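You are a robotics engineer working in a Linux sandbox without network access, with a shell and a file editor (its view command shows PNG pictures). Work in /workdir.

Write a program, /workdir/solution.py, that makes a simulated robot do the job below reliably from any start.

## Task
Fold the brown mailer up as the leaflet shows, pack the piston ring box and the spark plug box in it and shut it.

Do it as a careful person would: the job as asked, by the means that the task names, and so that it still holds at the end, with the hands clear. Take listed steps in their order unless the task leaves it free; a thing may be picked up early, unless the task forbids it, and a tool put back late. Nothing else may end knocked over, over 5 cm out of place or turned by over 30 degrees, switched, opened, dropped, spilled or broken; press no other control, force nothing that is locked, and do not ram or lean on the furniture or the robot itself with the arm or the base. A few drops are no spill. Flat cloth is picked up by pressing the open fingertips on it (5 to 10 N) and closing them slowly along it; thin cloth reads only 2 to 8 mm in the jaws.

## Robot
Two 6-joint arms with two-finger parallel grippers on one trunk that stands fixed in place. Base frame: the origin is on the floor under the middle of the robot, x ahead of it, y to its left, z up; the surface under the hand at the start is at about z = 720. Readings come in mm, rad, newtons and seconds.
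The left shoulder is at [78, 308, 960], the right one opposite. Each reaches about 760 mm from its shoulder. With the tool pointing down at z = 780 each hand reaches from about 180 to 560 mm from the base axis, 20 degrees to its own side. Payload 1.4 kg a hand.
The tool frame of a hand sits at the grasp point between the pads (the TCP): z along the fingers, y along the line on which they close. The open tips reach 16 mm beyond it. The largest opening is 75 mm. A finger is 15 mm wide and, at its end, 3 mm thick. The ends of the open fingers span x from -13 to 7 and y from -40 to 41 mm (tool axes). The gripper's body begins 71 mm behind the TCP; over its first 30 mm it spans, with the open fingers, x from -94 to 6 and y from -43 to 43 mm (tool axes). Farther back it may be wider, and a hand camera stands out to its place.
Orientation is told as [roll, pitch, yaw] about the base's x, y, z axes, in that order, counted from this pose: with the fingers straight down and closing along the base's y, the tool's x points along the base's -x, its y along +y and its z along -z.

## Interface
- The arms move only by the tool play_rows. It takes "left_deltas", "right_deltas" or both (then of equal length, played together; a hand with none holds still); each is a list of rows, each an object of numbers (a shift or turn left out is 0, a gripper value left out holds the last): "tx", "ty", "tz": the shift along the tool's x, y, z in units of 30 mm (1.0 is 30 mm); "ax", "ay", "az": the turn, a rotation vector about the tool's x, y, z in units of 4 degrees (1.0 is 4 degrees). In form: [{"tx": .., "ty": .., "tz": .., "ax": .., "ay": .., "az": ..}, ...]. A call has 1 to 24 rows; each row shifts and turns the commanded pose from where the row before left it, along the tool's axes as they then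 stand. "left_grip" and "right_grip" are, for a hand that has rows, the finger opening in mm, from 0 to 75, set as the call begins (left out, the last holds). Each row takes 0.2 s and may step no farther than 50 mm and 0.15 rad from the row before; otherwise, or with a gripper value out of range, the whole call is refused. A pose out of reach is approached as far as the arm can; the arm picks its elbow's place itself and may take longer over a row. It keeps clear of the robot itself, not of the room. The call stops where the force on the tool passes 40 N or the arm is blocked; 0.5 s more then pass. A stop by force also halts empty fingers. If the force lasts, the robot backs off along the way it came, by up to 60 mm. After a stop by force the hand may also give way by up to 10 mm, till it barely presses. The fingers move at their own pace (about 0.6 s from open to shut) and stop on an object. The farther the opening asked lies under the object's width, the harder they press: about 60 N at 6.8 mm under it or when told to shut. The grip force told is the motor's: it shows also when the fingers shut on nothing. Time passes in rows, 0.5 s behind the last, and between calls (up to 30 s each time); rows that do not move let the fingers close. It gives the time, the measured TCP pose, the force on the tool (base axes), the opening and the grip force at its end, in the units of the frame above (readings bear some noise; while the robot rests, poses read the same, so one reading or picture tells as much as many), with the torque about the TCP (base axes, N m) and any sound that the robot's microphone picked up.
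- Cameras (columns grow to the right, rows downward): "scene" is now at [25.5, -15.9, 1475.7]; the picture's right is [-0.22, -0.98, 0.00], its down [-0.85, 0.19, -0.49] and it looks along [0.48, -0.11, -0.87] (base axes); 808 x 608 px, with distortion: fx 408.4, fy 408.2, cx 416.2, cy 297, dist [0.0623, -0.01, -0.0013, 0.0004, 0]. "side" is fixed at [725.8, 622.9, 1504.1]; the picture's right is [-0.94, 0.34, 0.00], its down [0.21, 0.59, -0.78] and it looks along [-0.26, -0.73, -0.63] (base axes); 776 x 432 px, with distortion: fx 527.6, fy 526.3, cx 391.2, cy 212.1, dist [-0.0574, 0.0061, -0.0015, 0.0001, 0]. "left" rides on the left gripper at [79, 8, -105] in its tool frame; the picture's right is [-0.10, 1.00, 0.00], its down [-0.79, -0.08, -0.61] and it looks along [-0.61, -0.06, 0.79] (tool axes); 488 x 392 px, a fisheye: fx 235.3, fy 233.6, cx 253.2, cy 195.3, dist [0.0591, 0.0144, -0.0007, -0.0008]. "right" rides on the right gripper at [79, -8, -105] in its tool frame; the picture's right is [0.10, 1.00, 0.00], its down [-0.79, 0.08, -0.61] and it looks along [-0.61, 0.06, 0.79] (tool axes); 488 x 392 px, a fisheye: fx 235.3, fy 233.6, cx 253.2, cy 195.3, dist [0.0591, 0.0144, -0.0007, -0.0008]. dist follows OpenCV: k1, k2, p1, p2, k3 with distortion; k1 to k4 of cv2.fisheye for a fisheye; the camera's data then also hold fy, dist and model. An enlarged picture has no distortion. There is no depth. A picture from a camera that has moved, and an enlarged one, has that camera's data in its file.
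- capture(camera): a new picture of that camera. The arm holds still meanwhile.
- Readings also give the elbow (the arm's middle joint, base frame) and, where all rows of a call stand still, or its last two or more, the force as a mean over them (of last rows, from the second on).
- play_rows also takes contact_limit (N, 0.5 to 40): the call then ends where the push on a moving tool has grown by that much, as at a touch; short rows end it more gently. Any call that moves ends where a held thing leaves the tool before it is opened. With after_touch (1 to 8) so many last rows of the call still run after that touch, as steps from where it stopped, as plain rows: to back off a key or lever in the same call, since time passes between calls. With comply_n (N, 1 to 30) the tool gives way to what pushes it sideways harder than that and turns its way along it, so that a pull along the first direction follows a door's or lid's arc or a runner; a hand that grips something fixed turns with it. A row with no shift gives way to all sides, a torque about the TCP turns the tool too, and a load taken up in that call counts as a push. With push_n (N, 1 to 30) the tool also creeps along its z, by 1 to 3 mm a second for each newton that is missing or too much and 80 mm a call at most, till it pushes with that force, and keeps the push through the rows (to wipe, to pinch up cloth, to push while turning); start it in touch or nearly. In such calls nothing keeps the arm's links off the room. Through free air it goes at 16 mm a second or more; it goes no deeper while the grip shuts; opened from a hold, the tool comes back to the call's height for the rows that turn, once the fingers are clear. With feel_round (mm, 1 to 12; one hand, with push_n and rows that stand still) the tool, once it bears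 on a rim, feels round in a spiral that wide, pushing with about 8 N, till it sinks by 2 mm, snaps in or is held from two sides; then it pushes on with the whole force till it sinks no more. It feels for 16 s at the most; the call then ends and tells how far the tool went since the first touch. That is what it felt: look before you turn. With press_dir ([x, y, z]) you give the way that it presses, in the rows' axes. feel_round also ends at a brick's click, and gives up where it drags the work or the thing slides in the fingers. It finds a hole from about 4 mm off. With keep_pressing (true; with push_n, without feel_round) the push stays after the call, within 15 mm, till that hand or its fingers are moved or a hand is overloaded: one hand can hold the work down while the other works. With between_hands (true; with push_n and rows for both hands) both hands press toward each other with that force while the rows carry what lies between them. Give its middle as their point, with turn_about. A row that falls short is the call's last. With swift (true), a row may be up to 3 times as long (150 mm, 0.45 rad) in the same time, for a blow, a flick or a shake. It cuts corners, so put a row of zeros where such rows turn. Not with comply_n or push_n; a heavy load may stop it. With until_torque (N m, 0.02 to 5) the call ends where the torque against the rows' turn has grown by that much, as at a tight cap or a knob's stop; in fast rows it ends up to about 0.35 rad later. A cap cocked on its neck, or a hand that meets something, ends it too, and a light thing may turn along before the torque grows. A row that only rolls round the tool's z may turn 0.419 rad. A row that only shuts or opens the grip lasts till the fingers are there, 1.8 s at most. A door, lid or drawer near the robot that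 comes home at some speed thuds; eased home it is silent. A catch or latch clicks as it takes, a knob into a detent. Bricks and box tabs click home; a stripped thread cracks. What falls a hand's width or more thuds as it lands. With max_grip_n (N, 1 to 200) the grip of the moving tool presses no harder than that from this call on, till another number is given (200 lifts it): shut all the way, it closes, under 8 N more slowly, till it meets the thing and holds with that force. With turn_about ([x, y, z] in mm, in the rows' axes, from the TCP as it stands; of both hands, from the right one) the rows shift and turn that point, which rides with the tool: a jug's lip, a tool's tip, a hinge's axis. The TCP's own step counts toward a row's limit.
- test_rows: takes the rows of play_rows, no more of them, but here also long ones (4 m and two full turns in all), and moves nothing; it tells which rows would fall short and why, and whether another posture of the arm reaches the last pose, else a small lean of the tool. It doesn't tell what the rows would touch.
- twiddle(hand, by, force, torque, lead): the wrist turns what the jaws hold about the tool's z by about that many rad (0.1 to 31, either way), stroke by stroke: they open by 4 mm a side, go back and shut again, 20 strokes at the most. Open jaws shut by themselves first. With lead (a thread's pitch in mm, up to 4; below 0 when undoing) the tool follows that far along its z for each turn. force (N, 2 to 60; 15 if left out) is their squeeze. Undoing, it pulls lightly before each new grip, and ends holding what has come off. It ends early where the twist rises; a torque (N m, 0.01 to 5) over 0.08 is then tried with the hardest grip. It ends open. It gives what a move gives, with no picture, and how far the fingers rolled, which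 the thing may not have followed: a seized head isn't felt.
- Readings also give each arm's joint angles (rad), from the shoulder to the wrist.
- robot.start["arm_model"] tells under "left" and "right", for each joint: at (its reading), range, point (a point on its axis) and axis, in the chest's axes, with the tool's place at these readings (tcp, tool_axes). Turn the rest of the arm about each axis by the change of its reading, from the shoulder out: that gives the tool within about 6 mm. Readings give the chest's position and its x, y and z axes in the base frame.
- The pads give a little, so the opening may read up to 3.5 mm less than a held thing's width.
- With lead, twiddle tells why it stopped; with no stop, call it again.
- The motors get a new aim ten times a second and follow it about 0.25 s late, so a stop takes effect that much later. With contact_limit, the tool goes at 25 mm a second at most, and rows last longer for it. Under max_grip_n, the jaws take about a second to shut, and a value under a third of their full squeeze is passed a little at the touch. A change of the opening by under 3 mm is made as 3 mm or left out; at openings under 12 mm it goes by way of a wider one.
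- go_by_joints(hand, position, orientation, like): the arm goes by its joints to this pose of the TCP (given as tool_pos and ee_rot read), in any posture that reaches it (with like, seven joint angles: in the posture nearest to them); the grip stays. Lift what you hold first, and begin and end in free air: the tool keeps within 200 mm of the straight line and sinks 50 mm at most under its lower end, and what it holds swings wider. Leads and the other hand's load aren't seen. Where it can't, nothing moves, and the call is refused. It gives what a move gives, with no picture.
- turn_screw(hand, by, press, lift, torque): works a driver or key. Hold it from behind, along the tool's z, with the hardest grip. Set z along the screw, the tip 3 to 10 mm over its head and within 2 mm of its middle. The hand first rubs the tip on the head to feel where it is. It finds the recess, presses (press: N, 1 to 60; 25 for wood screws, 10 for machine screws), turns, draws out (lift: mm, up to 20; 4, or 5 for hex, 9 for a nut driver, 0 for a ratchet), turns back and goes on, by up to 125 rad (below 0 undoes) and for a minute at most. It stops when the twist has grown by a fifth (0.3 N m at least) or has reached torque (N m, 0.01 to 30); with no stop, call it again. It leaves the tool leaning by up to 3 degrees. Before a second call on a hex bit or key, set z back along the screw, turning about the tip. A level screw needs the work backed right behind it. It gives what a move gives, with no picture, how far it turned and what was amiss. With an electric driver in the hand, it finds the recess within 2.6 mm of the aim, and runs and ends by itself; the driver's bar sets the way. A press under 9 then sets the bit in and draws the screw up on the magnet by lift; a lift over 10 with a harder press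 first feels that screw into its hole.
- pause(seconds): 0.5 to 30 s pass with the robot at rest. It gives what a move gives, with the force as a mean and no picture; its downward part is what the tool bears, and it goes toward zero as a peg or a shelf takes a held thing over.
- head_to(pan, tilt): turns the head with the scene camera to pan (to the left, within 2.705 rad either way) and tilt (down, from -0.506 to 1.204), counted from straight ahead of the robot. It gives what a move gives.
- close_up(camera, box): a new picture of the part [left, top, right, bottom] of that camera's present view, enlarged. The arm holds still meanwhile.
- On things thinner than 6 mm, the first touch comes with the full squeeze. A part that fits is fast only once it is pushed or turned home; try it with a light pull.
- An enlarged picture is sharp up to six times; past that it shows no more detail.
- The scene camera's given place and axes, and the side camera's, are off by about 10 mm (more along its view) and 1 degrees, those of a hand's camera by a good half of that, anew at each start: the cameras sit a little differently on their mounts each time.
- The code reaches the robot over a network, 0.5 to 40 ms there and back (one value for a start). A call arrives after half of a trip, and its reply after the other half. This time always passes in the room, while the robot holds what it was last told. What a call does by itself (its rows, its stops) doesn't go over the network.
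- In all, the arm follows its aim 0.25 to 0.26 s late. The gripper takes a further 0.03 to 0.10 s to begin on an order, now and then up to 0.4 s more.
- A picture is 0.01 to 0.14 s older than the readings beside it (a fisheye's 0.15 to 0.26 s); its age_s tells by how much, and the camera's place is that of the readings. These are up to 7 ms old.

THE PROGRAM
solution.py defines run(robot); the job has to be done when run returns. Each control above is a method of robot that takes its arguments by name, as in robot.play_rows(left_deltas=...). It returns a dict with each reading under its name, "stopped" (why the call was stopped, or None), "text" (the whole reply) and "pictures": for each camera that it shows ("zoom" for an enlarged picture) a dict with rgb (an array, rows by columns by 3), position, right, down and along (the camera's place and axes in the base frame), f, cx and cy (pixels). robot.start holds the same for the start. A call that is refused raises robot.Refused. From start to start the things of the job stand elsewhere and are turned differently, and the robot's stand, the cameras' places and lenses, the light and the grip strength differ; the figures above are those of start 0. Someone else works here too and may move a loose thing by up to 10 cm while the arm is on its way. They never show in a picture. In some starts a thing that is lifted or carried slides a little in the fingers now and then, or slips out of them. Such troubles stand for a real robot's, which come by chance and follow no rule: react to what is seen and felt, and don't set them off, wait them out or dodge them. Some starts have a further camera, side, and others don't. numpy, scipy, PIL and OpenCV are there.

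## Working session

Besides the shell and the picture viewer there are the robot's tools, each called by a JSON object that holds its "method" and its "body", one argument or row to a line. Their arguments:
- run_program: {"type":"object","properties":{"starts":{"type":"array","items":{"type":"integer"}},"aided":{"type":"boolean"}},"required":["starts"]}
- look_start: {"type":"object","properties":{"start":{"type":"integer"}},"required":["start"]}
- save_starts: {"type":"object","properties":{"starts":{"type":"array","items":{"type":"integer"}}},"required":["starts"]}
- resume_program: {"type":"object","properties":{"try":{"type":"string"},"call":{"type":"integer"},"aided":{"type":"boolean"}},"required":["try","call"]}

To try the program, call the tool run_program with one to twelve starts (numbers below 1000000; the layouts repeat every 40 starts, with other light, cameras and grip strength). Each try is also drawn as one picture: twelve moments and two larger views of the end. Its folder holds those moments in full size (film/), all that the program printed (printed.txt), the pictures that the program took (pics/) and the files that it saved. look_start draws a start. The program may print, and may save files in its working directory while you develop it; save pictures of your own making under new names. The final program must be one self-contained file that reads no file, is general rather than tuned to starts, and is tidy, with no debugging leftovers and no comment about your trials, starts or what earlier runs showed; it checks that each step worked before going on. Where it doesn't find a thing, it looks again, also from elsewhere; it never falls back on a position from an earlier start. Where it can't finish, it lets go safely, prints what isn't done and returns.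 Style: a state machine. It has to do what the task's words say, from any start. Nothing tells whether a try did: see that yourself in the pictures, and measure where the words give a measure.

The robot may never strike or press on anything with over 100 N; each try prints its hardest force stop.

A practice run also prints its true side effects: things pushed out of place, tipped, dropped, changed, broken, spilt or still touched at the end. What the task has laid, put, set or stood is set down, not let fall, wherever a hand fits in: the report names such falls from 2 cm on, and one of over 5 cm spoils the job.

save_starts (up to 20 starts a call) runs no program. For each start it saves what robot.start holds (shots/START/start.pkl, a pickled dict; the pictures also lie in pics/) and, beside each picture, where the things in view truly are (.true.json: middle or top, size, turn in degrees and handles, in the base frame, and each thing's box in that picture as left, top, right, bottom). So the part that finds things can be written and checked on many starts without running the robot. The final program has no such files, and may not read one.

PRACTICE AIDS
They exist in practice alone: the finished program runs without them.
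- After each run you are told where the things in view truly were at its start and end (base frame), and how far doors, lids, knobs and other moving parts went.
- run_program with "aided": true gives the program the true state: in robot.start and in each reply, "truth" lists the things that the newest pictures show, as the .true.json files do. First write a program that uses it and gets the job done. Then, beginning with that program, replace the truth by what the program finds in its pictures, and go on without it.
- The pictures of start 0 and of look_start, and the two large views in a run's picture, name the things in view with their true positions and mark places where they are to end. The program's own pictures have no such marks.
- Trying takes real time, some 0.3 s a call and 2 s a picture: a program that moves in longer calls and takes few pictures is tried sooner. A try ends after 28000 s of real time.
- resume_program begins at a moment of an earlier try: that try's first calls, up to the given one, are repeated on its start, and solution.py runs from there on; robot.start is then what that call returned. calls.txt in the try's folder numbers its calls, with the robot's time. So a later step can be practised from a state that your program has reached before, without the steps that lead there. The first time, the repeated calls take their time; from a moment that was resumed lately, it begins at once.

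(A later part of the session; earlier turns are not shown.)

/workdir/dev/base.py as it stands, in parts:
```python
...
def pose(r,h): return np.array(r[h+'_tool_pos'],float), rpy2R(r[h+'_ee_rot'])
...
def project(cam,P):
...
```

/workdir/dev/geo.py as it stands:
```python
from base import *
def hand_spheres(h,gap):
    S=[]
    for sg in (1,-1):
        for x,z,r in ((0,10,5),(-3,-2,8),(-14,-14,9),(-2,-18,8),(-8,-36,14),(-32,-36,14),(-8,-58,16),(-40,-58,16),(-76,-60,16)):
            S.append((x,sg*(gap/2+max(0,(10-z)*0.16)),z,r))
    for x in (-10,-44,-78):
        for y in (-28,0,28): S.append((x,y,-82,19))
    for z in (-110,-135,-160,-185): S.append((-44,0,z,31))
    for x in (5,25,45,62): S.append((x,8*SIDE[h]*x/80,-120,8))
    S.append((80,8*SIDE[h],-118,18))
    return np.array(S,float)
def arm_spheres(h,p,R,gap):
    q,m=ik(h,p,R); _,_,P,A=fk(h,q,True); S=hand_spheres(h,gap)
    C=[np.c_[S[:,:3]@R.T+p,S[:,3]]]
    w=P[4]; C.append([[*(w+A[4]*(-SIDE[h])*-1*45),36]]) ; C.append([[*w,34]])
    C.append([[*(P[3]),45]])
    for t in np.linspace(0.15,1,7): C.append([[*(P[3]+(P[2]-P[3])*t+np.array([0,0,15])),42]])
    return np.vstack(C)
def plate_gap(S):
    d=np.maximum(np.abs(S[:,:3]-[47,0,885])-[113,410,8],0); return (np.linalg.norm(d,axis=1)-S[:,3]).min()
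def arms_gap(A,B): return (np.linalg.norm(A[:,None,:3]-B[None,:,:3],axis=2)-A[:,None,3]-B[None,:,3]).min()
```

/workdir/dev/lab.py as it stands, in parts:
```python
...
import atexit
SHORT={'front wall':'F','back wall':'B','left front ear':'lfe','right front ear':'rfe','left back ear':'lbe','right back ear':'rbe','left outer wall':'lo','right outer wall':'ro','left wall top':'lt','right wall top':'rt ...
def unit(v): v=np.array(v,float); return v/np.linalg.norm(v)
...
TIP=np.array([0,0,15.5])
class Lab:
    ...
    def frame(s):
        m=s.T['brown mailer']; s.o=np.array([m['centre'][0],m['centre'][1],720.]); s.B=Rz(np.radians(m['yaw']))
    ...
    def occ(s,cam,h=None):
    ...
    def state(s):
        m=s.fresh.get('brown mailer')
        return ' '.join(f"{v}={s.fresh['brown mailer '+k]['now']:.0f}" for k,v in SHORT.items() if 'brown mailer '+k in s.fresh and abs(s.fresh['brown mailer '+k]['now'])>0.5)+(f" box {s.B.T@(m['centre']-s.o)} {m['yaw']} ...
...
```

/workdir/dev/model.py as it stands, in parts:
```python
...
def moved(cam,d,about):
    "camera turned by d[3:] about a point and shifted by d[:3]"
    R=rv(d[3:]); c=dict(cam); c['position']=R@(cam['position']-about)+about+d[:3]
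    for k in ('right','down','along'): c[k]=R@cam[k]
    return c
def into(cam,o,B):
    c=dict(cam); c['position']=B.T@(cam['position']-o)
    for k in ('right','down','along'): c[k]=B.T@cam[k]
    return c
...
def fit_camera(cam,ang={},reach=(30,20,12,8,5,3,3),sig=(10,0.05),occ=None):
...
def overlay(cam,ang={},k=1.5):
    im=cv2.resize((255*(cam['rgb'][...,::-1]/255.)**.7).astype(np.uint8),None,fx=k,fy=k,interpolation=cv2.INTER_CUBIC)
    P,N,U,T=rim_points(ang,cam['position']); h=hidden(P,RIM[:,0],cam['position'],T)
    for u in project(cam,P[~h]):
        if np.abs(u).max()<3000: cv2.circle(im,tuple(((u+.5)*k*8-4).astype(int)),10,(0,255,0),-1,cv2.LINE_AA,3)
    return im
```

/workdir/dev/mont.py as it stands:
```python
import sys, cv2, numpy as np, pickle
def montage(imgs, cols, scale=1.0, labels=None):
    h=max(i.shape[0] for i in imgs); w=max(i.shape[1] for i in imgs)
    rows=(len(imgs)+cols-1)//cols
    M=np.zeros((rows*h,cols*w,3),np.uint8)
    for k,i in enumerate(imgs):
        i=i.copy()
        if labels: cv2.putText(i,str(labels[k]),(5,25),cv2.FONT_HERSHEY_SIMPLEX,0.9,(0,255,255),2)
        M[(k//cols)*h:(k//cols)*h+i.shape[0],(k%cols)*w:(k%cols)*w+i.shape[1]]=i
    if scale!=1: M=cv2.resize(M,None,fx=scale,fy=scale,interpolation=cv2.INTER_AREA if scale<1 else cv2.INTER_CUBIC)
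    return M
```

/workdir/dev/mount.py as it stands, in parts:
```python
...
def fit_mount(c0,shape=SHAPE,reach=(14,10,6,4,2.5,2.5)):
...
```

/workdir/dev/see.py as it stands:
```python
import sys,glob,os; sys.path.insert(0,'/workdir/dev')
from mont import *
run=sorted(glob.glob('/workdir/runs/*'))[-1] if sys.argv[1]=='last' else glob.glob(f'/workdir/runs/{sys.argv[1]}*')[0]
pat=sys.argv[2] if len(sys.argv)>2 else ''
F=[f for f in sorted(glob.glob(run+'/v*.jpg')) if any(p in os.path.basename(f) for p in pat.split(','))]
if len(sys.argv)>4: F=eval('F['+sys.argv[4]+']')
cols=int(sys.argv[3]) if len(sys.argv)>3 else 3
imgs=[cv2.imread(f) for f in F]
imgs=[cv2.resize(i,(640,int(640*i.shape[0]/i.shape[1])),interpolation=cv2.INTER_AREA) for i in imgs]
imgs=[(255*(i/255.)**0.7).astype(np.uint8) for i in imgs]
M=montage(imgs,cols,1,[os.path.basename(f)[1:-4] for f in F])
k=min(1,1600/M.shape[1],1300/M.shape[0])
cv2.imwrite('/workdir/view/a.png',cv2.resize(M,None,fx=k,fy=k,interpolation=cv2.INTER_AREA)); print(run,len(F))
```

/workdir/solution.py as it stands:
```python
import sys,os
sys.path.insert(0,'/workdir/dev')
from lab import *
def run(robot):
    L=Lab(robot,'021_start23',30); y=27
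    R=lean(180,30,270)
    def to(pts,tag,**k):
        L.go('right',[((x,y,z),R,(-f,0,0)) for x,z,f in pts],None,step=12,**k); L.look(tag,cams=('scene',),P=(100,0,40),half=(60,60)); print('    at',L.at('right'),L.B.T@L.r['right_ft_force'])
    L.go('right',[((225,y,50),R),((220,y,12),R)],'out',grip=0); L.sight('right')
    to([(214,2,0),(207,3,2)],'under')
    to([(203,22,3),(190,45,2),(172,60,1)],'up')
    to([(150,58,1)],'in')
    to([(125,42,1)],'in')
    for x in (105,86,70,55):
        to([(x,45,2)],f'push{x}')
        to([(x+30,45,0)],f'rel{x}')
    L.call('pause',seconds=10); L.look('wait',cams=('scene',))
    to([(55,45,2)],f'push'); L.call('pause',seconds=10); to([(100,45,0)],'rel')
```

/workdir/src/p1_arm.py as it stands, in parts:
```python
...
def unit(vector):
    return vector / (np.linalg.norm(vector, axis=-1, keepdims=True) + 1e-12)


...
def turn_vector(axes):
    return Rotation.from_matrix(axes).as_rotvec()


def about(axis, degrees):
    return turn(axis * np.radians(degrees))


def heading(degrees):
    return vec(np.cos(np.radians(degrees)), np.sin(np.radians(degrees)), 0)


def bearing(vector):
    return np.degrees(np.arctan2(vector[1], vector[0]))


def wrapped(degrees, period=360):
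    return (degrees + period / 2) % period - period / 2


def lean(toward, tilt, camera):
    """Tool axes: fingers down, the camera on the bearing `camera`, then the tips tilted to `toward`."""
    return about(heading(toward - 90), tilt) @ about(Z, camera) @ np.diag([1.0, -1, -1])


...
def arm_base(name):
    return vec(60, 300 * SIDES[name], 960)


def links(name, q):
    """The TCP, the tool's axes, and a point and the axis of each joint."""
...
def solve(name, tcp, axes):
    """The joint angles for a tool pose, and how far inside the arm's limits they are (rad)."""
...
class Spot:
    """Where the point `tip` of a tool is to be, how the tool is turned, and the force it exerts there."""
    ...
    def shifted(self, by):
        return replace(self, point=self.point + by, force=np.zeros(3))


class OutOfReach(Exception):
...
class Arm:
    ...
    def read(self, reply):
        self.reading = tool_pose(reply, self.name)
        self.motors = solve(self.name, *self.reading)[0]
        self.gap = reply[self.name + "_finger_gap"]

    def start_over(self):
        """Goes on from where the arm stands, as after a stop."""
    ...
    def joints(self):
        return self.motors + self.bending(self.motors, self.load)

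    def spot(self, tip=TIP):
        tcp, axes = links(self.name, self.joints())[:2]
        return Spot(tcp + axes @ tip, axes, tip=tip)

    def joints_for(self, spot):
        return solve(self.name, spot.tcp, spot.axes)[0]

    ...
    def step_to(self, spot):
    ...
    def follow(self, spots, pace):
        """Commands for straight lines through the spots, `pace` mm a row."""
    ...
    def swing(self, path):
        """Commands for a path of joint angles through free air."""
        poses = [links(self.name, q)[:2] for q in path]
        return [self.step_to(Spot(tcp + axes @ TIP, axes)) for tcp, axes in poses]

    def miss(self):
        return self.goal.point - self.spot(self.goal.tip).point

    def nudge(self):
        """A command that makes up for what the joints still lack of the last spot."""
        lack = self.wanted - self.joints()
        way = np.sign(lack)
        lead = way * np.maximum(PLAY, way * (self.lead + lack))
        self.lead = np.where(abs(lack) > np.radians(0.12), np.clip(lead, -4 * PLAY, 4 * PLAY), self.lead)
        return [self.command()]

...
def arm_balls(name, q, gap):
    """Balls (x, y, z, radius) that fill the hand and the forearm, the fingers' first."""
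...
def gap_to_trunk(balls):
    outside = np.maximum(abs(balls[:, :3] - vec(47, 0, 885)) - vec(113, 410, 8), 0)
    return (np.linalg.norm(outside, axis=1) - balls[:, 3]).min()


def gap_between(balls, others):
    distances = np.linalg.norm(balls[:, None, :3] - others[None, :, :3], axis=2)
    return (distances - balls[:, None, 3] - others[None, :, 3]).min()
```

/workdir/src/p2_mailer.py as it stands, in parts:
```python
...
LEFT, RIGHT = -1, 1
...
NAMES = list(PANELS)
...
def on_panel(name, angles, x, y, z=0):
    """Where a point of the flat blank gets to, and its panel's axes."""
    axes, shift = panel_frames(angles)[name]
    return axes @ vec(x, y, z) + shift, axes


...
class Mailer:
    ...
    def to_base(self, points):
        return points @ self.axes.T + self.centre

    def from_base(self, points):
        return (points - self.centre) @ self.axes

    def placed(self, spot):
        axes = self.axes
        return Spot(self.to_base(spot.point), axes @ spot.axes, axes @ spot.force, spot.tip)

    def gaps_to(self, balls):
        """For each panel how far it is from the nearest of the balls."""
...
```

```bash
cd /workdir/src; cat > p4_motion.py <<'E'
# ------------------------------------------------------------------ moving

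class Setback(Exception):
    """A step did not go as planned; it can be tried again."""


def rest_spot(name):
    return Spot(vec(290, 420 * SIDES[name], 905), POINTING_DOWN)


def joint_path(corners):
    path = []
    for start, end in zip(corners, corners[1:]):
        rows = int(np.ceil(abs((end - start) / vec(0.08, 0.08, 0.08, 0.11, 0.11, 0.12)).max()))
        path += [start + (end - start) * (row + 1) / rows for row in range(rows)]
    return path


class Body:
    """Both arms, moved one at a time and kept clear of each other and of the work."""

    def __init__(self, robot):
        self.robot = robot
        self.arms = {side: Arm(name, robot.start) for side, name in ((LEFT, "left"), (RIGHT, "right"))}
        self.mailer = None
        self.parcels = []

    def call(self, control, **arguments):
        reply = getattr(self.robot, control)(**arguments)
        if "left_tool_pos" in reply:
            for arm in self.arms.values():
                arm.read(reply)
        return reply

    def other(self, arm):
        return self.arms[RIGHT if arm is self.arms[LEFT] else LEFT]

    def play(self, arm, commands, grip=None, squeeze=None):
        rows, options = arm.rows(commands), {}
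        if grip is not None:
            options = {arm.name + "_grip": float(grip), "max_grip_n": float(squeeze or 200)}
        for first in range(0, len(rows), 24):
            reply = self.call("play_rows", **{arm.name + "_deltas": rows[first:first + 24]}, **options)
            options = {}
            if reply["stopped"]:
                arm.start_over()
                raise Setback(f"the {arm.name} arm stopped: {reply['stopped']}")
        return reply

    def move(self, arm, spots, pace=12, **options):
        return self.play(arm, arm.follow(spots, pace), **options)

    def work(self, arm, spots, pace=12, **options):
        """Moves through spots that are given in the mailer's frame."""
        return self.move(arm, [self.mailer.placed(spot) for spot in spots], pace, **options)

    def set_grip(self, arm, opening, squeeze=None):
        return self.play(arm, [arm.sent] * (6 if squeeze else 2), grip=opening, squeeze=squeeze)

    def settle(self, arm, within=1.2):
        for _ in range(3):
            if np.linalg.norm(arm.miss()) < within:
                break
            self.play(arm, arm.nudge())

    def go_by_joints(self, arm, spot):
        """The one move to an absolute pose; after it the commanded pose is known."""
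        (tcp, axes), = arm.follow([spot], np.inf)[-1:]
        turned = Rotation.from_matrix(axes @ POINTING_DOWN).as_euler("xyz")
        self.call("go_by_joints", hand=arm.name, position=tcp.tolist(), orientation=turned.tolist(),
                  like=np.insert(arm.wanted, 2, 0).tolist())
        arm.sent, arm.in_step = (tcp, axes), True

    def clearance(self, arm, q, gap):
        balls, other = arm_balls(arm.name, q, gap), self.other(arm)
        gaps = [(balls[:, 2] - balls[:, 3]).min() - BENCH, gap_to_trunk(balls) - 5,
                gap_between(balls, arm_balls(other.name, other.wanted, other.gap)) - 10]
        gaps += [parcel.gap_to(balls) for parcel in self.parcels if not parcel.held]
        if self.mailer:
            gaps += self.mailer.gaps_to(balls).values()
        return min(gaps)

    def route(self, arm, end, gap):
        """The first of a few ways through the air that keeps clear of everything, else the clearest."""
        def raised(q, by):
            tcp, axes = links(arm.name, q)[:2]
            higher, margin = solve(arm.name, tcp + by * Z, axes)
            return higher if margin > 0.05 else None

        start = arm.wanted
        rest = arm.joints_for(rest_spot(arm.name))
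        heights = sorted(product((0, 40, 90, 150), repeat=2), key=sum)
        ways = [[start, raised(start, up), *by, raised(end, down), end] for by in ([], [rest]) for up, down in heights]
        ends = [(links(arm.name, q)[0], self.clearance(arm, q, gap)) for q in (start, end)]
        best, best_slack = None, -np.inf
        for corners in ways:
            if any(corner is None for corner in corners):
                continue
            path, slack = joint_path(corners), np.inf
            for q in path[:-1]:
                tcp = links(arm.name, q)[0]
                needed = min(22, *(room + 0.1 * np.linalg.norm(tcp - place) - 3 for place, room in ends))
                slack = min(slack, self.clearance(arm, q, gap) - needed)
                if slack < min(best_slack, 0):
                    break
            if slack > best_slack:
                best, best_slack = path, slack
            if slack >= 0:
                break
        return best

    def travel(self, arm, spot, grip=None):
        if arm.margin(spot) < -0.05:
            raise OutOfReach(f"the {arm.name} hand cannot reach {spot.point.round()}")
        path = self.route(arm, arm.joints_for(spot), max(arm.gap, grip or 0))
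        self.play(arm, arm.swing(path) + [arm.step_to(spot)], grip=grip)

    def rest(self, arm):
        self.travel(arm, rest_spot(arm.name))
        if not arm.in_step:
            self.go_by_joints(arm, rest_spot(arm.name))


E
cat >> p2_mailer.py <<'E'
@dataclass
class Parcel:
    """One of the two boxes to be packed; its yaw is the bearing of its length."""
    name: str
    size: np.ndarray
    centre: np.ndarray = None
    yaw: float = 0.0
    held: bool = False
    packed: bool = False

    def gap_to(self, balls):
        if self.centre is None:
            return np.inf
        outside = np.maximum(abs((balls[:, :3] - self.centre) @ about(Z, self.yaw)) - self.size / 2, 0)
        return (np.linalg.norm(outside, axis=1) - balls[:, 3]).min()


E
cat > ../dev/build.py <<'E'
"""build.py [final | aid [TRY CALL [STATE]]] [-s STOPSTATE] : concatenates src into solution.py"""
import sys,glob,json
a=sys.argv[1:]; opts={}
while len(a)>1 and a[-2].startswith('--'): opts[a[-2][2:]]=a[-1]; a=a[:-2]
code=''.join(open(f).read() for f in sorted(glob.glob('/workdir/src/p*.py')))
open('/workdir/dev/sol.py','w').write(code)
if a and a[0]!='final':
    opts.update(mode=a[0],src=a[1] if len(a)>1 else None,call=int(a[2]) if len(a)>2 else None,state=a[3] if len(a)>3 else None)
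    code+=f"\nOPTS={opts!r}\n"+open('/workdir/dev/wrap.py').read()
if a: open('/workdir/solution.py','w').write(code)
E
cat > ../dev/wrap.py <<'E'
import sys,os,pickle,glob,time,types,json
sys.path.insert(0,'/workdir/dev')
import lab as OLD
np.set_printoptions(precision=1,suppress=True,linewidth=200)
LONG={v:k for k,v in OLD.SHORT.items()}
class Tap:
    "counts calls, keeps truth, saves pictures with their context"
    def __init__(s,robot,n=0): s.r=robot; s.start=robot.start; s.n=n; s.fresh={}; s.job=None; s.last=robot.start
    def __getattr__(s,name):
        def f(**kw):
            s.n+=1; r=getattr(s.r,name)(**kw)
            for l in r['text'].split('\n'):
                if any(w in l for w in('sound','heard','out of reach','click','thud')): print(f'   [{s.n}] TEXT',l[:200])
            if r.get('stopped'): print(f'   [{s.n}] STOP',r['stopped'])
            if 'left_tool_pos' in r: s.last=r
            if r.get('pictures') and name in('capture','close_up'):
                s.fresh={t['name']:t for t in r.get('truth',[])}
                for k,c in r['pictures'].items():
                    j=s.job; c=dict(c); c['rgb']=cv2.imencode('.png',c['rgb'])[1]
                    with open('data.pkl','ab') as fh: pickle.dump(dict(n=s.n,name=name,kw=kw,pic=c,truth=s.fresh,state=j.state,job=freeze(j)),fh)
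            return r
        return f
class P(pickle.Pickler):
    def persistent_id(s,o):
        if isinstance(o,Tap): return 'tap'
        if isinstance(o,type) and globals().get(o.__name__) is o and o.__module__==Tap.__module__: return 'C'+o.__name__
def freeze(o):
    import io,copyreg
    def enc(x,memo):
        if id(x) in memo: return memo[id(x)]
        if isinstance(x,Tap): return None
        if type(x).__module__==Tap.__module__:
            d=memo[id(x)]={'__class':type(x).__name__}; d.update({k:enc(v,memo) for k,v in vars(x).items()}); return d
        if type(x) is dict: return {k:enc(v,memo) for k,v in x.items()}
        if type(x) in(list,tuple): return type(x)(enc(v,memo) for v in x)
        return x
    return pickle.dumps(enc(o,{}))
def thaw(b):
    def dec(x,memo):
        if id(x) in memo: return memo[id(x)]
        if type(x) is dict and '__class' in x:
            o=memo[id(x)]=object.__new__(globals()[x['__class']]); o.__dict__.update({k:dec(v,memo) for k,v in x.items() if k!='__class'}); return o
        if type(x) is dict: return {k:dec(v,memo) for k,v in x.items()}
        if type(x) in(list,tuple): return type(x)(dec(v,memo) for v in x)
        return x
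    return dec(pickle.loads(b),{})
def angles_text(A): return ' '.join(f"{OLD.SHORT[k]}={v:.0f}" for k,v in A.items() if abs(v)>1.5)
class Aided(Job):
    def take(s):
        T=s.robot.fresh; m=T.get('brown mailer')
        if m:
            if s.mailer is None: s.mailer=Mailer(None,0)
            s.mailer.centre=vec(*m['centre'][:2],720); s.mailer.yaw=m['yaw']
        for k in NAMES[1:]:
            if 'brown mailer '+k in T and s.mailer: s.mailer.angles[k]=T['brown mailer '+k]['now']
        for p in s.parcels:
            if p.name in T: p.centre=vec(*T[p.name]['centre']); p.yaw=T[p.name]['yaw']
        return f"box {m['centre'][0]:.0f},{m['centre'][1]:.0f},{m['centre'][2]-721:.0f} {m['yaw']:.0f} t{m['tilt']} | " if m else ''
    def survey(s):
        s.mount={a.name:OLD.fit_mount(OLD.into(s.robot.start['pictures'][a.name],*a.reading))[0] for a in s.arms.values()}
        for a in s.arms.values(): s.go_by_joints(a,rest_spot(a.name))
        s.call('head_to',pan=-0.05,tilt=1.05); s.cam={k:v for k,v in s.call('capture',camera='scene')['pictures']['scene'].items() if k!='rgb'}; s.take()
        s.edge=(heading(-45),float(OPTS.get('e',170))/2**.5)
    def look(s,*a,tag='',**k):
        u=OLD.project(s.cam,s.mailer.to_base(vec(0,30,40)))[0]; h=100
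        r=s.call('close_up',camera='scene',box=[int(u[0]-h*1.33),int(u[1]-h),int(u[0]+h*1.33),int(u[1]+h)]); t=s.take()
        cv2.imwrite(f'v{s.robot.n:03d}_{tag or s.state}_scene.jpg',r['pictures']['zoom']['rgb'][...,::-1])
        print(f'[{s.robot.n}] LOOK {tag}',t+angles_text(s.mailer.angles))
    def peek(s,tag=''):
        if 'side' not in getattr(s,'nocam',()):
            if not hasattr(s,'sidecam'): s.sidecam={k:v for k,v in s.call('capture',camera='side')['pictures']['side'].items() if k!='rgb'}
            u=OLD.project(s.sidecam,s.mailer.to_base(vec(0,30,50)))[0]; h=75
            r=s.call('close_up',camera='side',box=[int(u[0]-h*1.33),int(u[1]-h),int(u[0]+h*1.33),int(u[1]+h)]); s.take()
            cv2.imwrite(f'v{s.robot.n:03d}_{tag or s.state}_side.jpg',r['pictures']['zoom']['rgb'][...,::-1])
    def look_at_parcels(s,*a,**k): s.call('capture',camera='scene'); s.take()
    def sight(s,arm,*a,**k):
        h=arm.name; cam=s.call('capture',camera=h)['pictures'][h]; t=s.take(); m=s.mailer; ang={OLD.SHORT[k]:v for k,v in m.angles.items()}
        c=OLD.into(cam,*arm.reading); c=OLD.moved(c,s.mount[h],c['position']); q=arm.joints(); pt,Rt=links(h,q)[:2]
        w=OLD.into(OLD.into(c,-Rt.T@pt,Rt.T),m.centre,m.axes); occ=np.zeros(cam['rgb'].shape[:2],np.uint8)
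        for sg in (1,-1):
            Q=np.array([(6,0,16),(-6,0,16),(6,3,16),(6,24,-48),(6,0,-68),(-75,0,-60),(6,24,-68)])+[0,arm.gap/2,0]
            cv2.fillConvexPoly(occ,cv2.convexHull(OLD.project(c,Q*[1,sg,1]).astype(np.int32)),1)
        occ[315:]=1; occ=cv2.dilate(occ,np.ones((7,7),np.uint8)); o=s.other(arm)
        S=arm_balls(o.name,o.joints(),o.gap); C=m.from_base(S[:,:3]); v=C-w['position']; D=np.linalg.norm(v,axis=1)
        for u,r,ok in zip(OLD.project(w,C),(S[:,3]+5)/D*w['f'],v@w['along']>0.2*D):
            if ok: cv2.circle(occ,tuple(u.astype(int)),int(r),1,-1)
        first=not arm.offset.any()
        w1,info=OLD.fit_camera(w,ang,reach=(30,20,12,8,5,3,3) if first else (12,8,5,3,3),sig=(8,.06) if first else (3,.015),occ=occ)
        Rb=np.c_[w1['right'],w1['down'],w1['along']]@np.c_[c['right'],c['down'],c['along']].T; pb=w1['position']-Rb@c['position']; old=arm.spot(arm.goal.tip).point
        if info['inl']>40: arm.offset=arm.offset+solve(h,m.to_base(pb),m.axes@Rb)[0]-q
        cv2.imwrite(f'v{s.robot.n:03d}_{s.state}_{h}.jpg',OLD.overlay(w1,ang))
        print(f'[{s.robot.n}] SIGHT',h[0],'corr',(arm.spot(arm.goal.tip).point-old)@m.axes,'inl',info['inl'],'/',info['n'])
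def tell(s,arm,tag=''):
    m=s.mailer; print(f'   [{s.robot.n}] {tag} {arm.name[0]} goal',m.from_base(arm.goal.point),'miss',arm.miss()@m.axes,'F',np.array(s.robot.last[arm.name+'_ft_force'])@m.axes,'gap',arm.gap)
Job.tell=tell
def run(robot):
    if OPTS['src']:
        src=glob.glob(f"/workdir/runs/{OPTS['src']}*")[0]; job=thaw(pickle.load(open(src+'/state.pkl','rb'))[OPTS['call']]); tap=job.robot=Tap(robot,OPTS['call'])
        if OPTS['state']: job.state=OPTS['state']
    else:
        tap=Tap(robot); job=(Aided if OPTS['mode']=='aid' else Job)(tap)
    tap.job=job; hist={}; step=type(job).step
    def logged(s):
        hist[tap.n]=freeze(s); pickle.dump(hist,open('state.pkl','wb'))
        if s.state==OPTS.get('stop'): print(f'== [{tap.n}] stop before',s.state); raise SystemExit
        print(f'== [{tap.n}]',s.state); return step(s)
    type(job).step=logged
    try: job.run()
    except SystemExit: pass
E
```

```text
(no output)
```

```bash
cd /workdir/src; cat > p5_job.py <<'E'
# ------------------------------------------------------------------ the job

WORK_YAW = -110
TO_FRONT, TO_BACK = 270, 90


def outward(side):
    """The bearing of one side in the mailer's frame."""
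    return 0 if side == RIGHT else 180


def pad(axes, gap, toward):
    """The end of the pad of that finger which lies toward a direction."""
    return TIP + Y * np.sign(axes[:, 1] @ toward) * gap / 2


def between(first, last, share):
    return Mailer(first.centre + (last.centre - first.centre) * share,
                  first.yaw + wrapped(last.yaw - first.yaw) * share)


def steps(first, last, step):
    return np.linspace(first, last, int(np.ceil(abs(last - first) / step)) + 1)


class Job(Body):
    def __init__(self, robot):
        super().__init__(robot)
        self.parcels = [Parcel("piston ring box", vec(66, 55, 16)), Parcel("spark plug box", vec(85, 24, 20))]
        self.state = "find"
        self.pinning = None

    def run(self):
        while self.state != "done":
            self.state = self.step()

    def step(self):
        return getattr(self, self.state)()

    # -------------------------------------------------------------- making room

    def find(self):
        self.survey()
        normal, offset = self.edge
        x = 388
        y = np.clip((offset + 92 - normal[0] * x) / normal[1], -60, 40)
        self.target = Mailer(vec(x, y, BENCH), WORK_YAW)
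        return "park"

    def room_at(self, arm, spot, gap):
        """How comfortable a spot is for an arm: below 0 it is out of reach or too near the trunk."""
        margin = arm.margin(spot)
        if margin < 0.08:
            return margin - 0.08
        return min(margin - 0.08, (gap_to_trunk(arm_balls(arm.name, arm.joints_for(spot), gap)) - 20) / 100, 0.25)

    def grasp_spot(self, parcel, camera, tilt):
        """The hand across a box, its tips tilted away from the camera's side."""
        point = vec(*parcel.centre[:2], BENCH + 4 + 6 * np.sin(np.radians(tilt))) - heading(camera) * tilt / 6
        return Spot(point, lean(camera + 180, tilt, camera))

    def grasps(self, parcel, tilts):
        """The ways to take a box, as (arm, camera bearing, tilt), the best first."""
        found = []
        for arm, quarter, tilt in product(self.arms.values(), range(4), tilts):
            if parcel.size[1 - quarter % 2] > 70:
                continue
            spot = self.grasp_spot(parcel, parcel.yaw + 90 * quarter, tilt)
            room = min(self.room_at(arm, where, 75) for where in (spot, spot.shifted(45 * Z)))
            if room > 0:
                found.append((room - abs(tilt - 20) / 200 - quarter % 2 * 0.3, arm, parcel.yaw + 90 * quarter, tilt))
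        return [way[1:] for way in sorted(found, key=lambda way: -way[0])]

    def out_of_the_way(self, parcel, centre):
        x, y, _ = self.target.from_base(centre)
        radius = np.linalg.norm(parcel.size[:2]) / 2
        if y < 110 + radius and abs(x) < 330 + radius:
            return False
        ball = vec(*centre[:2], BENCH, radius)[None]
        return all(min(between(self.mailer, self.target, share).gaps_to(ball).values()) > 18
                   for share in np.linspace(0, 1, 5))

    def parking_spot(self, parcel, arm, tilt):
        """The hand's spot at the nearest free place on the bench that is out of the way."""
        normal, offset = self.edge
        base, others = arm_base(arm.name), [other for other in self.parcels if other is not parcel]
        places = [vec(x, y, BENCH) for x in range(400, 720, 15) for y in range(-150, 420, 15)]
        for centre in sorted(places, key=lambda place: np.linalg.norm(place - arm_base("left"))):
            if not 45 < normal @ centre - offset < 350 or any(
                    np.linalg.norm((centre - other.centre)[:2]) < 105 for other in others):
                continue
            spot = self.grasp_spot(replace(parcel, centre=centre), bearing(base - centre), tilt)
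            if self.out_of_the_way(parcel, centre) and self.room_at(arm, spot, 75) > 0:
                return spot
        return None

    def take_parcel(self, parcel, arm, camera, tilt):
        spot = self.grasp_spot(parcel, camera, tilt)
        self.travel(arm, spot.shifted(45 * Z), grip=75)
        self.sight(arm)
        self.move(arm, [spot.shifted(20 * Z)])
        self.settle(arm, 2)
        self.move(arm, [spot])
        self.settle(arm, 2)
        self.set_grip(arm, 0, squeeze=14)
        self.tell(arm, "gripped")
        parcel.held = True

    def park(self):
        for parcel in self.parcels:
            if self.out_of_the_way(parcel, parcel.centre) and self.grasps(parcel, [30]):
                continue
            for arm, camera, tilt in self.grasps(parcel, [10, 20, 30, 40, 48]):
                place = self.parking_spot(parcel, arm, tilt)
                if place is not None:
                    break
            print(parcel.name, arm.name, camera, tilt, place.point)
            self.take_parcel(parcel, arm, camera, tilt)
            self.move(arm, [arm.goal.shifted(32 * Z), place.shifted(32 * Z), place.shifted(5 * Z)], pace=25)
            self.move(arm, [replace(place, force=-2 * Z)], pace=4)
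            self.tell(arm, "down")
            self.set_grip(arm, 75)
            parcel.held = False
            self.move(arm, [place.shifted(45 * Z)])
            self.rest(arm)
            self.look_at_parcels()
            print(parcel.centre, parcel.yaw)
        return "drag"

    def drag(self):
        for _ in range(4):
            way = self.target.centre - self.mailer.centre
            if np.linalg.norm(way) < 12 and abs(wrapped(self.target.yaw - self.mailer.yaw)) < 3:
                return "lift_wing"
            poses = [between(self.mailer, self.target, share) for share in np.linspace(0, 1, 9)]
            holds = []
            for arm, (x, y), camera, tilt in product(self.arms.values(), ((0, 0), (0, 80), (0, 155), (115, 0), (-115, 0)),
                                                     range(0, 360, 90), (0, 25)):
                spot = Spot(vec(x, y, CARD), lean(camera + 180, tilt, camera))
                room = min(self.room_at(arm, pose.placed(spot), 75) for pose in poses[::2])
                holds.append((room - np.hypot(x, y) / 1000 - tilt / 500, arm, spot))
            _, arm, spot = max(holds, key=lambda hold: hold[0])
            print(arm.name, spot.point, spot.axes[:, 0], spot.axes[:, 2])
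            self.travel(arm, self.mailer.placed(spot.shifted(40 * Z)), grip=75)
            self.sight(arm)
            self.work(arm, [spot.shifted(8 * Z)])
            self.settle(arm, 2)
            press = replace(spot, force=-9 * Z)
            path = [pose.placed(press) for pose in poses]
            for old, new in zip(path, path[1:]):
                new.force = new.force + 5 * unit(new.point - old.point)
            self.move(arm, path + [poses[-1].placed(press)], pace=8)
            self.tell(arm, "dragged")
            self.move(arm, [arm.goal.shifted(40 * Z)])
            self.rest(arm)
            self.look()
        return "lift_wing"

    # -------------------------------------------------------------- strokes

    def pin(self, side, spot, gap, force=20):
        """Holds the mailer down with one hand."""
        arm = self.arms[side]
        self.unpin()
        self.travel(arm, self.mailer.placed(spot.shifted(-25 * spot.axes[:, 2])), grip=gap)
        self.sight(arm)
        self.work(arm, [spot.shifted(7 * Z)])
        self.settle(arm, 2)
        self.work(arm, [replace(spot, force=-4 * Z), replace(spot, force=-force * Z)])
        self.tell(arm, "pin")
        self.pinning = side

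    def unpin(self):
        if self.pinning:
            arm, self.pinning = self.arms[self.pinning], None
            self.move(arm, [arm.goal.shifted(0 * Z), arm.goal.shifted(15 * Z)])

    def lift_edge(self, arm, name, point, out, folds, camera, push):
        """Lifts a flat panel by its edge: a pad presses on the edge and carries it up by friction."""
        gap, axes = 40, lean(bearing(-out), 10, camera)
        tip = pad(axes, gap, out)
        edge = vec(*point, 0)
        landing = Spot(edge + 4.5 * out, axes, tip=tip)
        self.travel(arm, self.mailer.placed(landing.shifted(30 * Z)), grip=gap)
        self.sight(arm)
        self.work(arm, [landing.shifted(7 * Z)])
        self.settle(arm)
        self.tell(arm, "over")
        path = [replace(landing, force=-3 * Z), Spot(edge, axes, -Z - push * out, tip)]
        for angles in folds:
            place, panel = on_panel(name, {**self.mailer.angles, **angles}, *point)
            path.append(Spot(place - Z, axes, panel @ (Z - push * out), tip))
        self.work(arm, path[:2], pace=3)
        self.tell(arm, "pushed")
        self.work(arm, path[2:], pace=5)
        self.tell(arm, "lifted")
        self.look(tag="lifted")
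        self.work(arm, [path[-1].shifted(25 * out)])

    def push_path(self, name, point, out, folds, axes, overlap, force):
        """Spots for shut fingers that carry a panel round by its edge and, once it is steep, by its face."""
        path = []
        for angles in folds:
            edge, panel = on_panel(name, {**self.mailer.angles, **angles}, *point)
            normal = panel[:, 2]
            along = axes[:, 2] if axes[:, 2] @ normal < 0 else -panel @ out
            thickness = CARD / 2 + abs(axes[:, 1] @ normal) * 3 + abs(axes[:, 0] @ normal) * 6
            place = edge + overlap * along - thickness * normal
            place[2] = max(place[2], 2)
            path.append(Spot(place, axes, force * normal))
        return path

    def push_up(self, arm, name, point, out, goal, axes, overlap, force):
        """Bends one hinge beyond `goal` so that it springs back to it."""
        aim = goal + 13
        for _ in range(4):
            now = self.mailer.angles[name]
            if now > goal - 3:
                return
            path = self.push_path(name, point, out, [{name: angle} for angle in steps(now, aim, 8)], axes, overlap, force)
            away = on_panel(name, self.mailer.angles, *point)[1] @ unit(out * np.cos(np.radians(now)) - Z * np.sin(np.radians(now)))
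            first = path[0].shifted(14 * away)
            if np.linalg.norm(self.mailer.to_base(first.point) - arm.goal.point) > 25 or arm.gap > 5:
                self.travel(arm, self.mailer.placed(first.shifted(12 * Z + 8 * away)), grip=0)
                self.sight(arm)
            self.work(arm, [first])
            self.settle(arm, 2)
            self.work(arm, path, pace=7)
            self.settle(arm)
            self.tell(arm, "pushed")
            self.look(tag="pushed")
            back = self.push_path(name, point, out, [{name: aim - 15}, {name: aim - 32}], axes, overlap, 0)
            self.work(arm, back)
            self.look()
            aim += np.clip(goal - self.mailer.angles[name], 0, 10)

    # -------------------------------------------------------------- folding

    def lift_wing(self):
        self.pin(LEFT, Spot(vec(-10, 35, CARD), lean(TO_BACK, 25, TO_FRONT)), 75)
        name = "right lid wing"
        self.lift_edge(self.arms[RIGHT], name, (124.2, 169), X, [{name: angle} for angle in steps(0, 48, 8)], TO_FRONT, 4.5)
        self.look()
        return "raise_wing"

    def raise_wing(self):
        self.push_up(self.arms[RIGHT], "right lid wing", (124.2, 169), X, 85, lean(180, 30, TO_FRONT), 12, 1.5)
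        return "back_wall"

    def back_wall(self):
        return "done"


def run(robot):
    Job(robot).run()
E
cat > ../dev/dry2.py <<'E'
"""dry2.py START|TRY:CALL [state] [stop]: runs the job against a fake robot (things go as planned), printing clearances"""
import sys,io,contextlib
sys.path.insert(0,'/workdir/dev')
OPTS={}
exec(open('/workdir/dev/sol.py').read()); exec(open('/workdir/dev/wrap.py').read())
E
cd /workdir; python3 dev/build.py aid --e 170; python3 -c "
import ast;ast.parse(open('/workdir/solution.py').read())"
```

```text
(no output)
```

{"method": "run_program", "body": {
  "starts": [5],
  "aided": true
}}

```text
start 5: the program crashed; ended at 80 s after 49 calls; force stops 1, the hardest at 40 N; side effects: spares mailer is still touched; picture: runs/024_start5/film.png
truly, at the start (base frame, mm): brown mailer middle [341.0, -71.0, 721.0], turned -121.0 degrees; piston ring box middle [530.0, 145.0, 728.0], turned -90.0 degrees; brown mailer inside top [344.0, -73.0, 723.0], turned -121.0 degrees; spark plug box middle [362.0, 154.0, 730.0], turned 167.0 degrees; brown mailer right back ear middle [353.0, -201.0, 721.0], turned to 0.0 degrees (shut 90.0, open 0.0); brown mailer right lid wing middle [426.0, -236.0, 721.0], turned to 0.0 degrees (shut 90.0, open 0.0); brown mailer back wall middle [409.0, -113.0, 721.0], turned to -0.0 degrees (shut 90.0, open 0.0); brown mailer lid middle [476.0, -154.0, 721.0], turned to -0.0 degrees (shut 90.0, open 0.0); brown mailer right outer wall middle [280.0, -170.0, 721.0], turned to -0.0 degrees (shut 90.0, open 0.0); brown mailer right wall top middle [263.0, -198.0, 721.0], turned to -0.0 degrees (shut 90.0, open 0.0); brown mailer right inner wall middle [247.0, -225.0,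 721.0], turned to -0.0 degrees (shut 90.0, open 0.0); brown mailer tuck flap middle [540.0, -193.0, 721.0], turned to -0.0 degrees (shut 90.0, open 0.0); lapping stick middle [350.0, -370.0, 729.0], turned -127.0 degrees; brown mailer left inner wall middle [435.0, 83.0, 721.0], turned to -0.0 degrees (shut 90.0, open 0.0); brown mailer left lid wing middle [526.0, -72.0, 721.0], turned to 0.0 degrees (shut 90.0, open 0.0); brown mailer left back ear middle [462.0, -23.0, 721.0], turned to 0.0 degrees (shut 90.0, open 0.0)
truly, at the end (base frame, mm): brown mailer middle [371.0, -3.0, 721.0], turned -121.0 degrees; piston ring box middle [600.0, 366.0, 728.0], turned 7.0 degrees; brown mailer inside top [374.0, -6.0, 723.0], turned -121.0 degrees; spark plug box middle [595.0, 208.0, 730.0], turned 167.0 degrees; brown mailer front wall middle [302.0, 38.0, 722.0], turned to 0.0 degrees (shut 90.0, open 0.0); brown mailer back wall middle [439.0, -45.0, 722.0], turned to 0.0 degrees (shut 90.0, open 0.0); brown mailer left outer wall middle [430.0, 96.0, 722.0], turned to 0.0 degrees (shut 90.0, open 0.0); brown mailer right outer wall middle [311.0, -102.0, 722.0], turned to 0.0 degrees (shut 90.0, open 0.0); brown mailer left front ear middle [357.0, 127.0, 722.0], turned to 0.0 degrees (shut 90.0, open 0.0); brown mailer right front ear middle [250.0, -53.0, 722.0], turned to 0.1 degrees (shut 90.0, open 0.0); brown mailer left back ear middle [492.0, 46.0, 722.0], turned to 0.0 degrees (shut 90.0, open 0.0); brown mailer right back ear middle [384.0, -133.0, 722.0], turned to 0.1 degrees (shut 90.0, open 0.0); brown mailer left wall top middle [447.0, 124.0, 722.0], turned to 0.0 degrees (shut 90.0, open 0.0); brown mailer right wall top middle [294.0, -131.0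, 722.0], turned to -0.0 degrees (shut 90.0, open 0.0); brown mailer lid middle [506.0, -85.0, 722.0], turned to -0.0 degrees (shut 90.0, open 0.0); brown mailer left inner wall middle [463.0, 151.0, 722.0], turned to 0.0 degrees (shut 90.0, open 0.0)
truly, parts that move: brown mailer right back ear turns from 90 (shut) to 0 (open) degrees: 0 at the start, 0 to 0.1 on the way, 0.1 at the end; brown mailer right lid wing turns from 90 (shut) to 0 (open) degrees: 0 at the start, 0 to 0 on the way, 0 at the end; brown mailer back wall turns from 90 (shut) to 0 (open) degrees: -0 at the start, -0 to -0 on the way, 0 at the end; brown mailer lid turns from 90 (shut) to 0 (open) degrees: -0 at the start, -0 to -0 on the way, -0 at the end; brown mailer right outer wall turns from 90 (shut) to 0 (open) degrees: -0 at the start, -0 to -0 on the way, 0 at the end; brown mailer right wall top turns from 90 (shut) to 0 (open) degrees: -0 at the start, -0 to -0 on the way, -0 at the end; brown mailer right inner wall turns from 90 (shut) to 0 (open) degrees: -0 at the start, -0 to -0 on the way, 0 at the end; brown mailer tuck flap turns from 90 (shut) to 0 (open) degrees: -0 at the start, -0 to -0 on the way, -0 at the end
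== [0] find
== [4] park
piston ring box left 90.0 20 [613.3 360.4 726.1]
[7] SIGHT l corr [-1.8 12.1 23.6] inl 266 / 316
   [12] gripped l goal [-279.6   52.5    6.1] miss [-0.  -0.8 -1.7] F [ 0.4 -1.6  3.5] gap 54.2
   [14] down l goal [-510.    11.3    6.1] miss [ 0.3  2.3 -2.5] F [ 1.1 -0.6  4.5] gap 54.0
[600. 366. 728.] 7.0
spark plug box left 167.0 20 [613.3 194.4 726.1]
[20] SIGHT l corr [ 3.2 10.9 -1.9] inl 161 / 216
   [26] gripped l goal [-204.7  -94.7    6.1] miss [ 1.3 -3.3 -2.2] F [ 0.2 -0.1  0.9] gap 23.2
   [28] down l goal [-367.7   96.7    6.1] miss [-0.8  1.  -1.8] F [ 1.3 -1.9  3.9] gap 23.2
[595. 208. 730.] 167.0
== [32] drag
left [0.  0.  2.8] [-1.  0.  0.] [ 0.  0. -1.]
[34] SIGHT l corr [ 5.  -0.6 -3.5] inl 188 / 216
   [39] dragged l goal [-119.4  -16.9    2.8] miss [-5.8 -3.3 -2.1] F [1.  0.7 8.3] gap 74.8
[42] LOOK  box 371,-3,1 -121 t0 | 
left [0.  0.  2.8] [-1.  0.  0.] [ 0.  0. -1.]
[44] SIGHT l corr [0.1 1.1 1. ] inl 206 / 241
   [49] STOP stopped in row 2 (left hand): the force on the tool passed its limit at 40 N (the readings are from after the stop); the commanded pose is now the measured one
Traceback (most recent call last):
  File "solution.py", line 897, in run
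    try: job.run()
         ~~~~~~~^^
  File "solution.py", line 567, in run
    self.state = self.step()
                 ~~~~~~~~~^^
  File "solution.py", line 895, in logged
    print(f'== [{tap.n}]',s.state); return step(s)
                                           ~~~~^^^
  File "solution.py", line 570, in step
    return getattr(self, self.state)()
           ~~~~~~~~~~~~~~~~~~~~~~~~~^^
  File "solution.py", line 684, in drag
    self.move(arm, path + [poses[-1].placed(press)], pace=8)
    ~~~~~~~~~^^^^^^^^^^^^^^^^^^^^^^^^^^^^^^^^^^^^^^^^^^^^^^^
  File "solution.py", line 460, in move
    return self.play(arm, arm.follow(spots, pace), **options)
           ~~~~~~~~~^^^^^^^^^^^^^^^^^^^^^^^^^^^^^^^^^^^^^^^^^
  File "solution.py", line 456, in play
    raise Setback(f"the {arm.name} arm stopped: {reply['stopped']}")
<run_path>.Setback: the left arm stopped: stopped in row 2 (left hand): the force on the tool passed its limit at 40 N (the readings are from after the stop); the commanded pose is now the measured one
```

```bash
cd /workdir; sed -n 44,52p runs/024_start5/calls.txt | cut -c1-400; python3 dev/see.py last '' 3
```

```text
44 76.3 s capture
45 77.4 s play_rows
46 78.1 s play_rows
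47 78.8 s play_rows
48 79.5 s play_rows
49 80.4 s play_rows
/workdir/runs/024_start5 5
```

View /workdir/view/a.png

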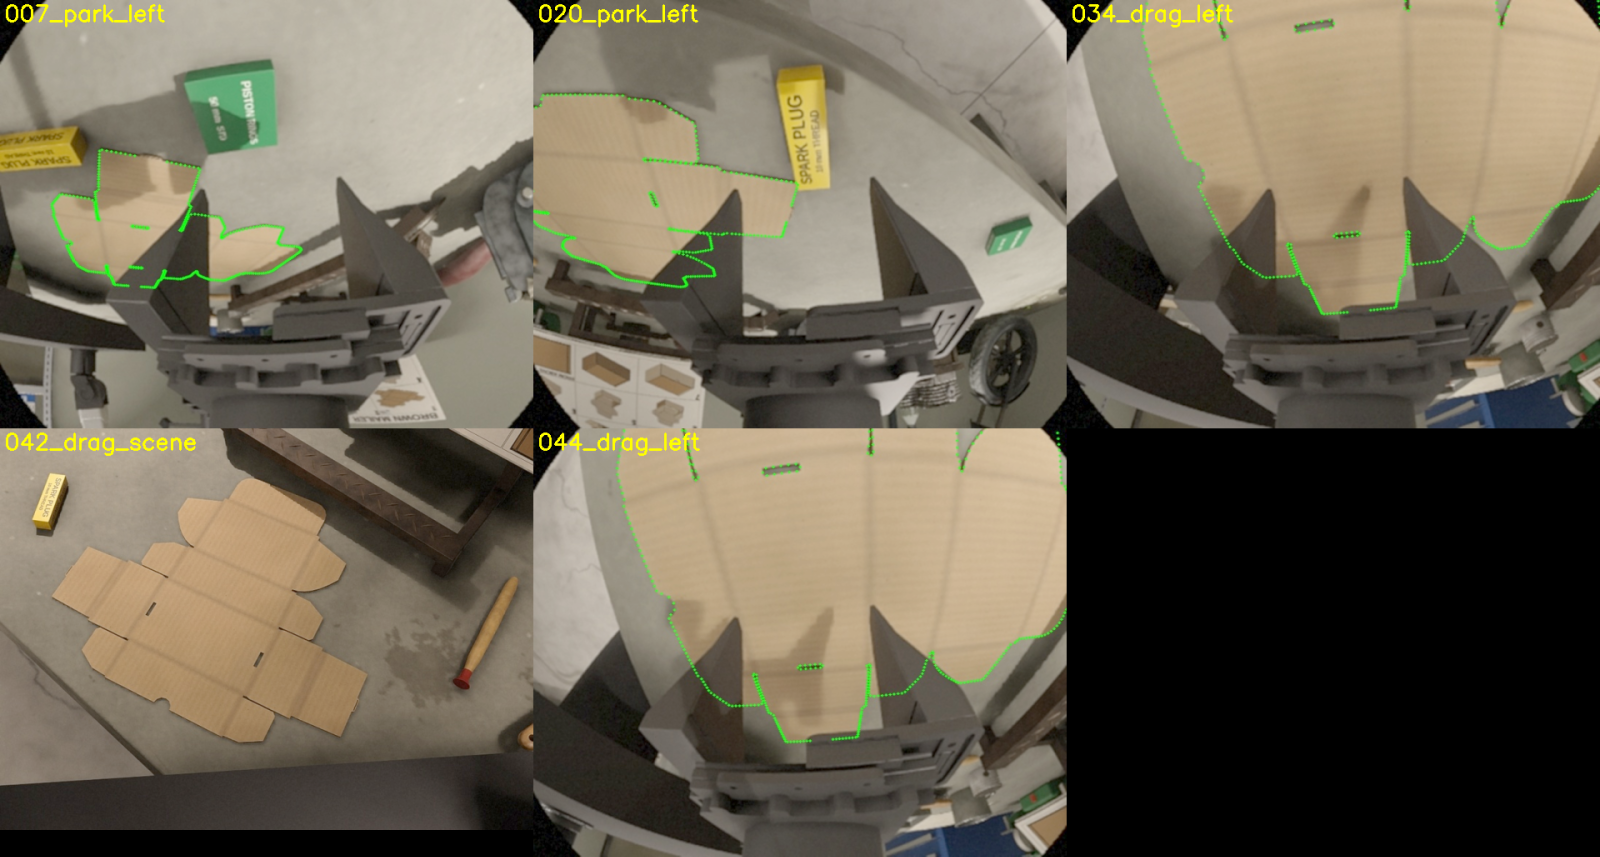

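```bash
cd /workdir; python3 - <<'E'
s=open('dev/wrap.py').read()
s=s.replace("""            if 'left_tool_pos' in r: s.last=r
""","""            if 'left_tool_pos' in r: s.last=r
            if name=='play_rows' and s.job:
                a=s.job.arms[LEFT if 'left_deltas' in kw else RIGHT]; a.read(r); A=s.job.mailer.axes if s.job.mailer else np.eye(3); o=s.job.mailer.centre if s.job.mailer else 0
                with open('log.txt','a') as fh: print(f"[{s.n}] {a.name[0]} n{len(kw[a.name+'_deltas'])} goal",(a.goal.point-o)@A,'ff',a.goal.force@A,'miss',a.miss()@A,'rot',np.degrees(turn_vector(a.goal.axes@a.spot().axes.T))@A,'F',np.array(r[a.name+'_ft_force'])@A,'g',a.gap,'| lead',np.degrees(a.lead),'lack',np.degrees(a.wanted-a.joints()),file=fh)
""")
open('dev/wrap.py','w').write(s)
E
python3 dev/build.py aid 024 32 --stop lift_wing
```

```text
(no output)
```

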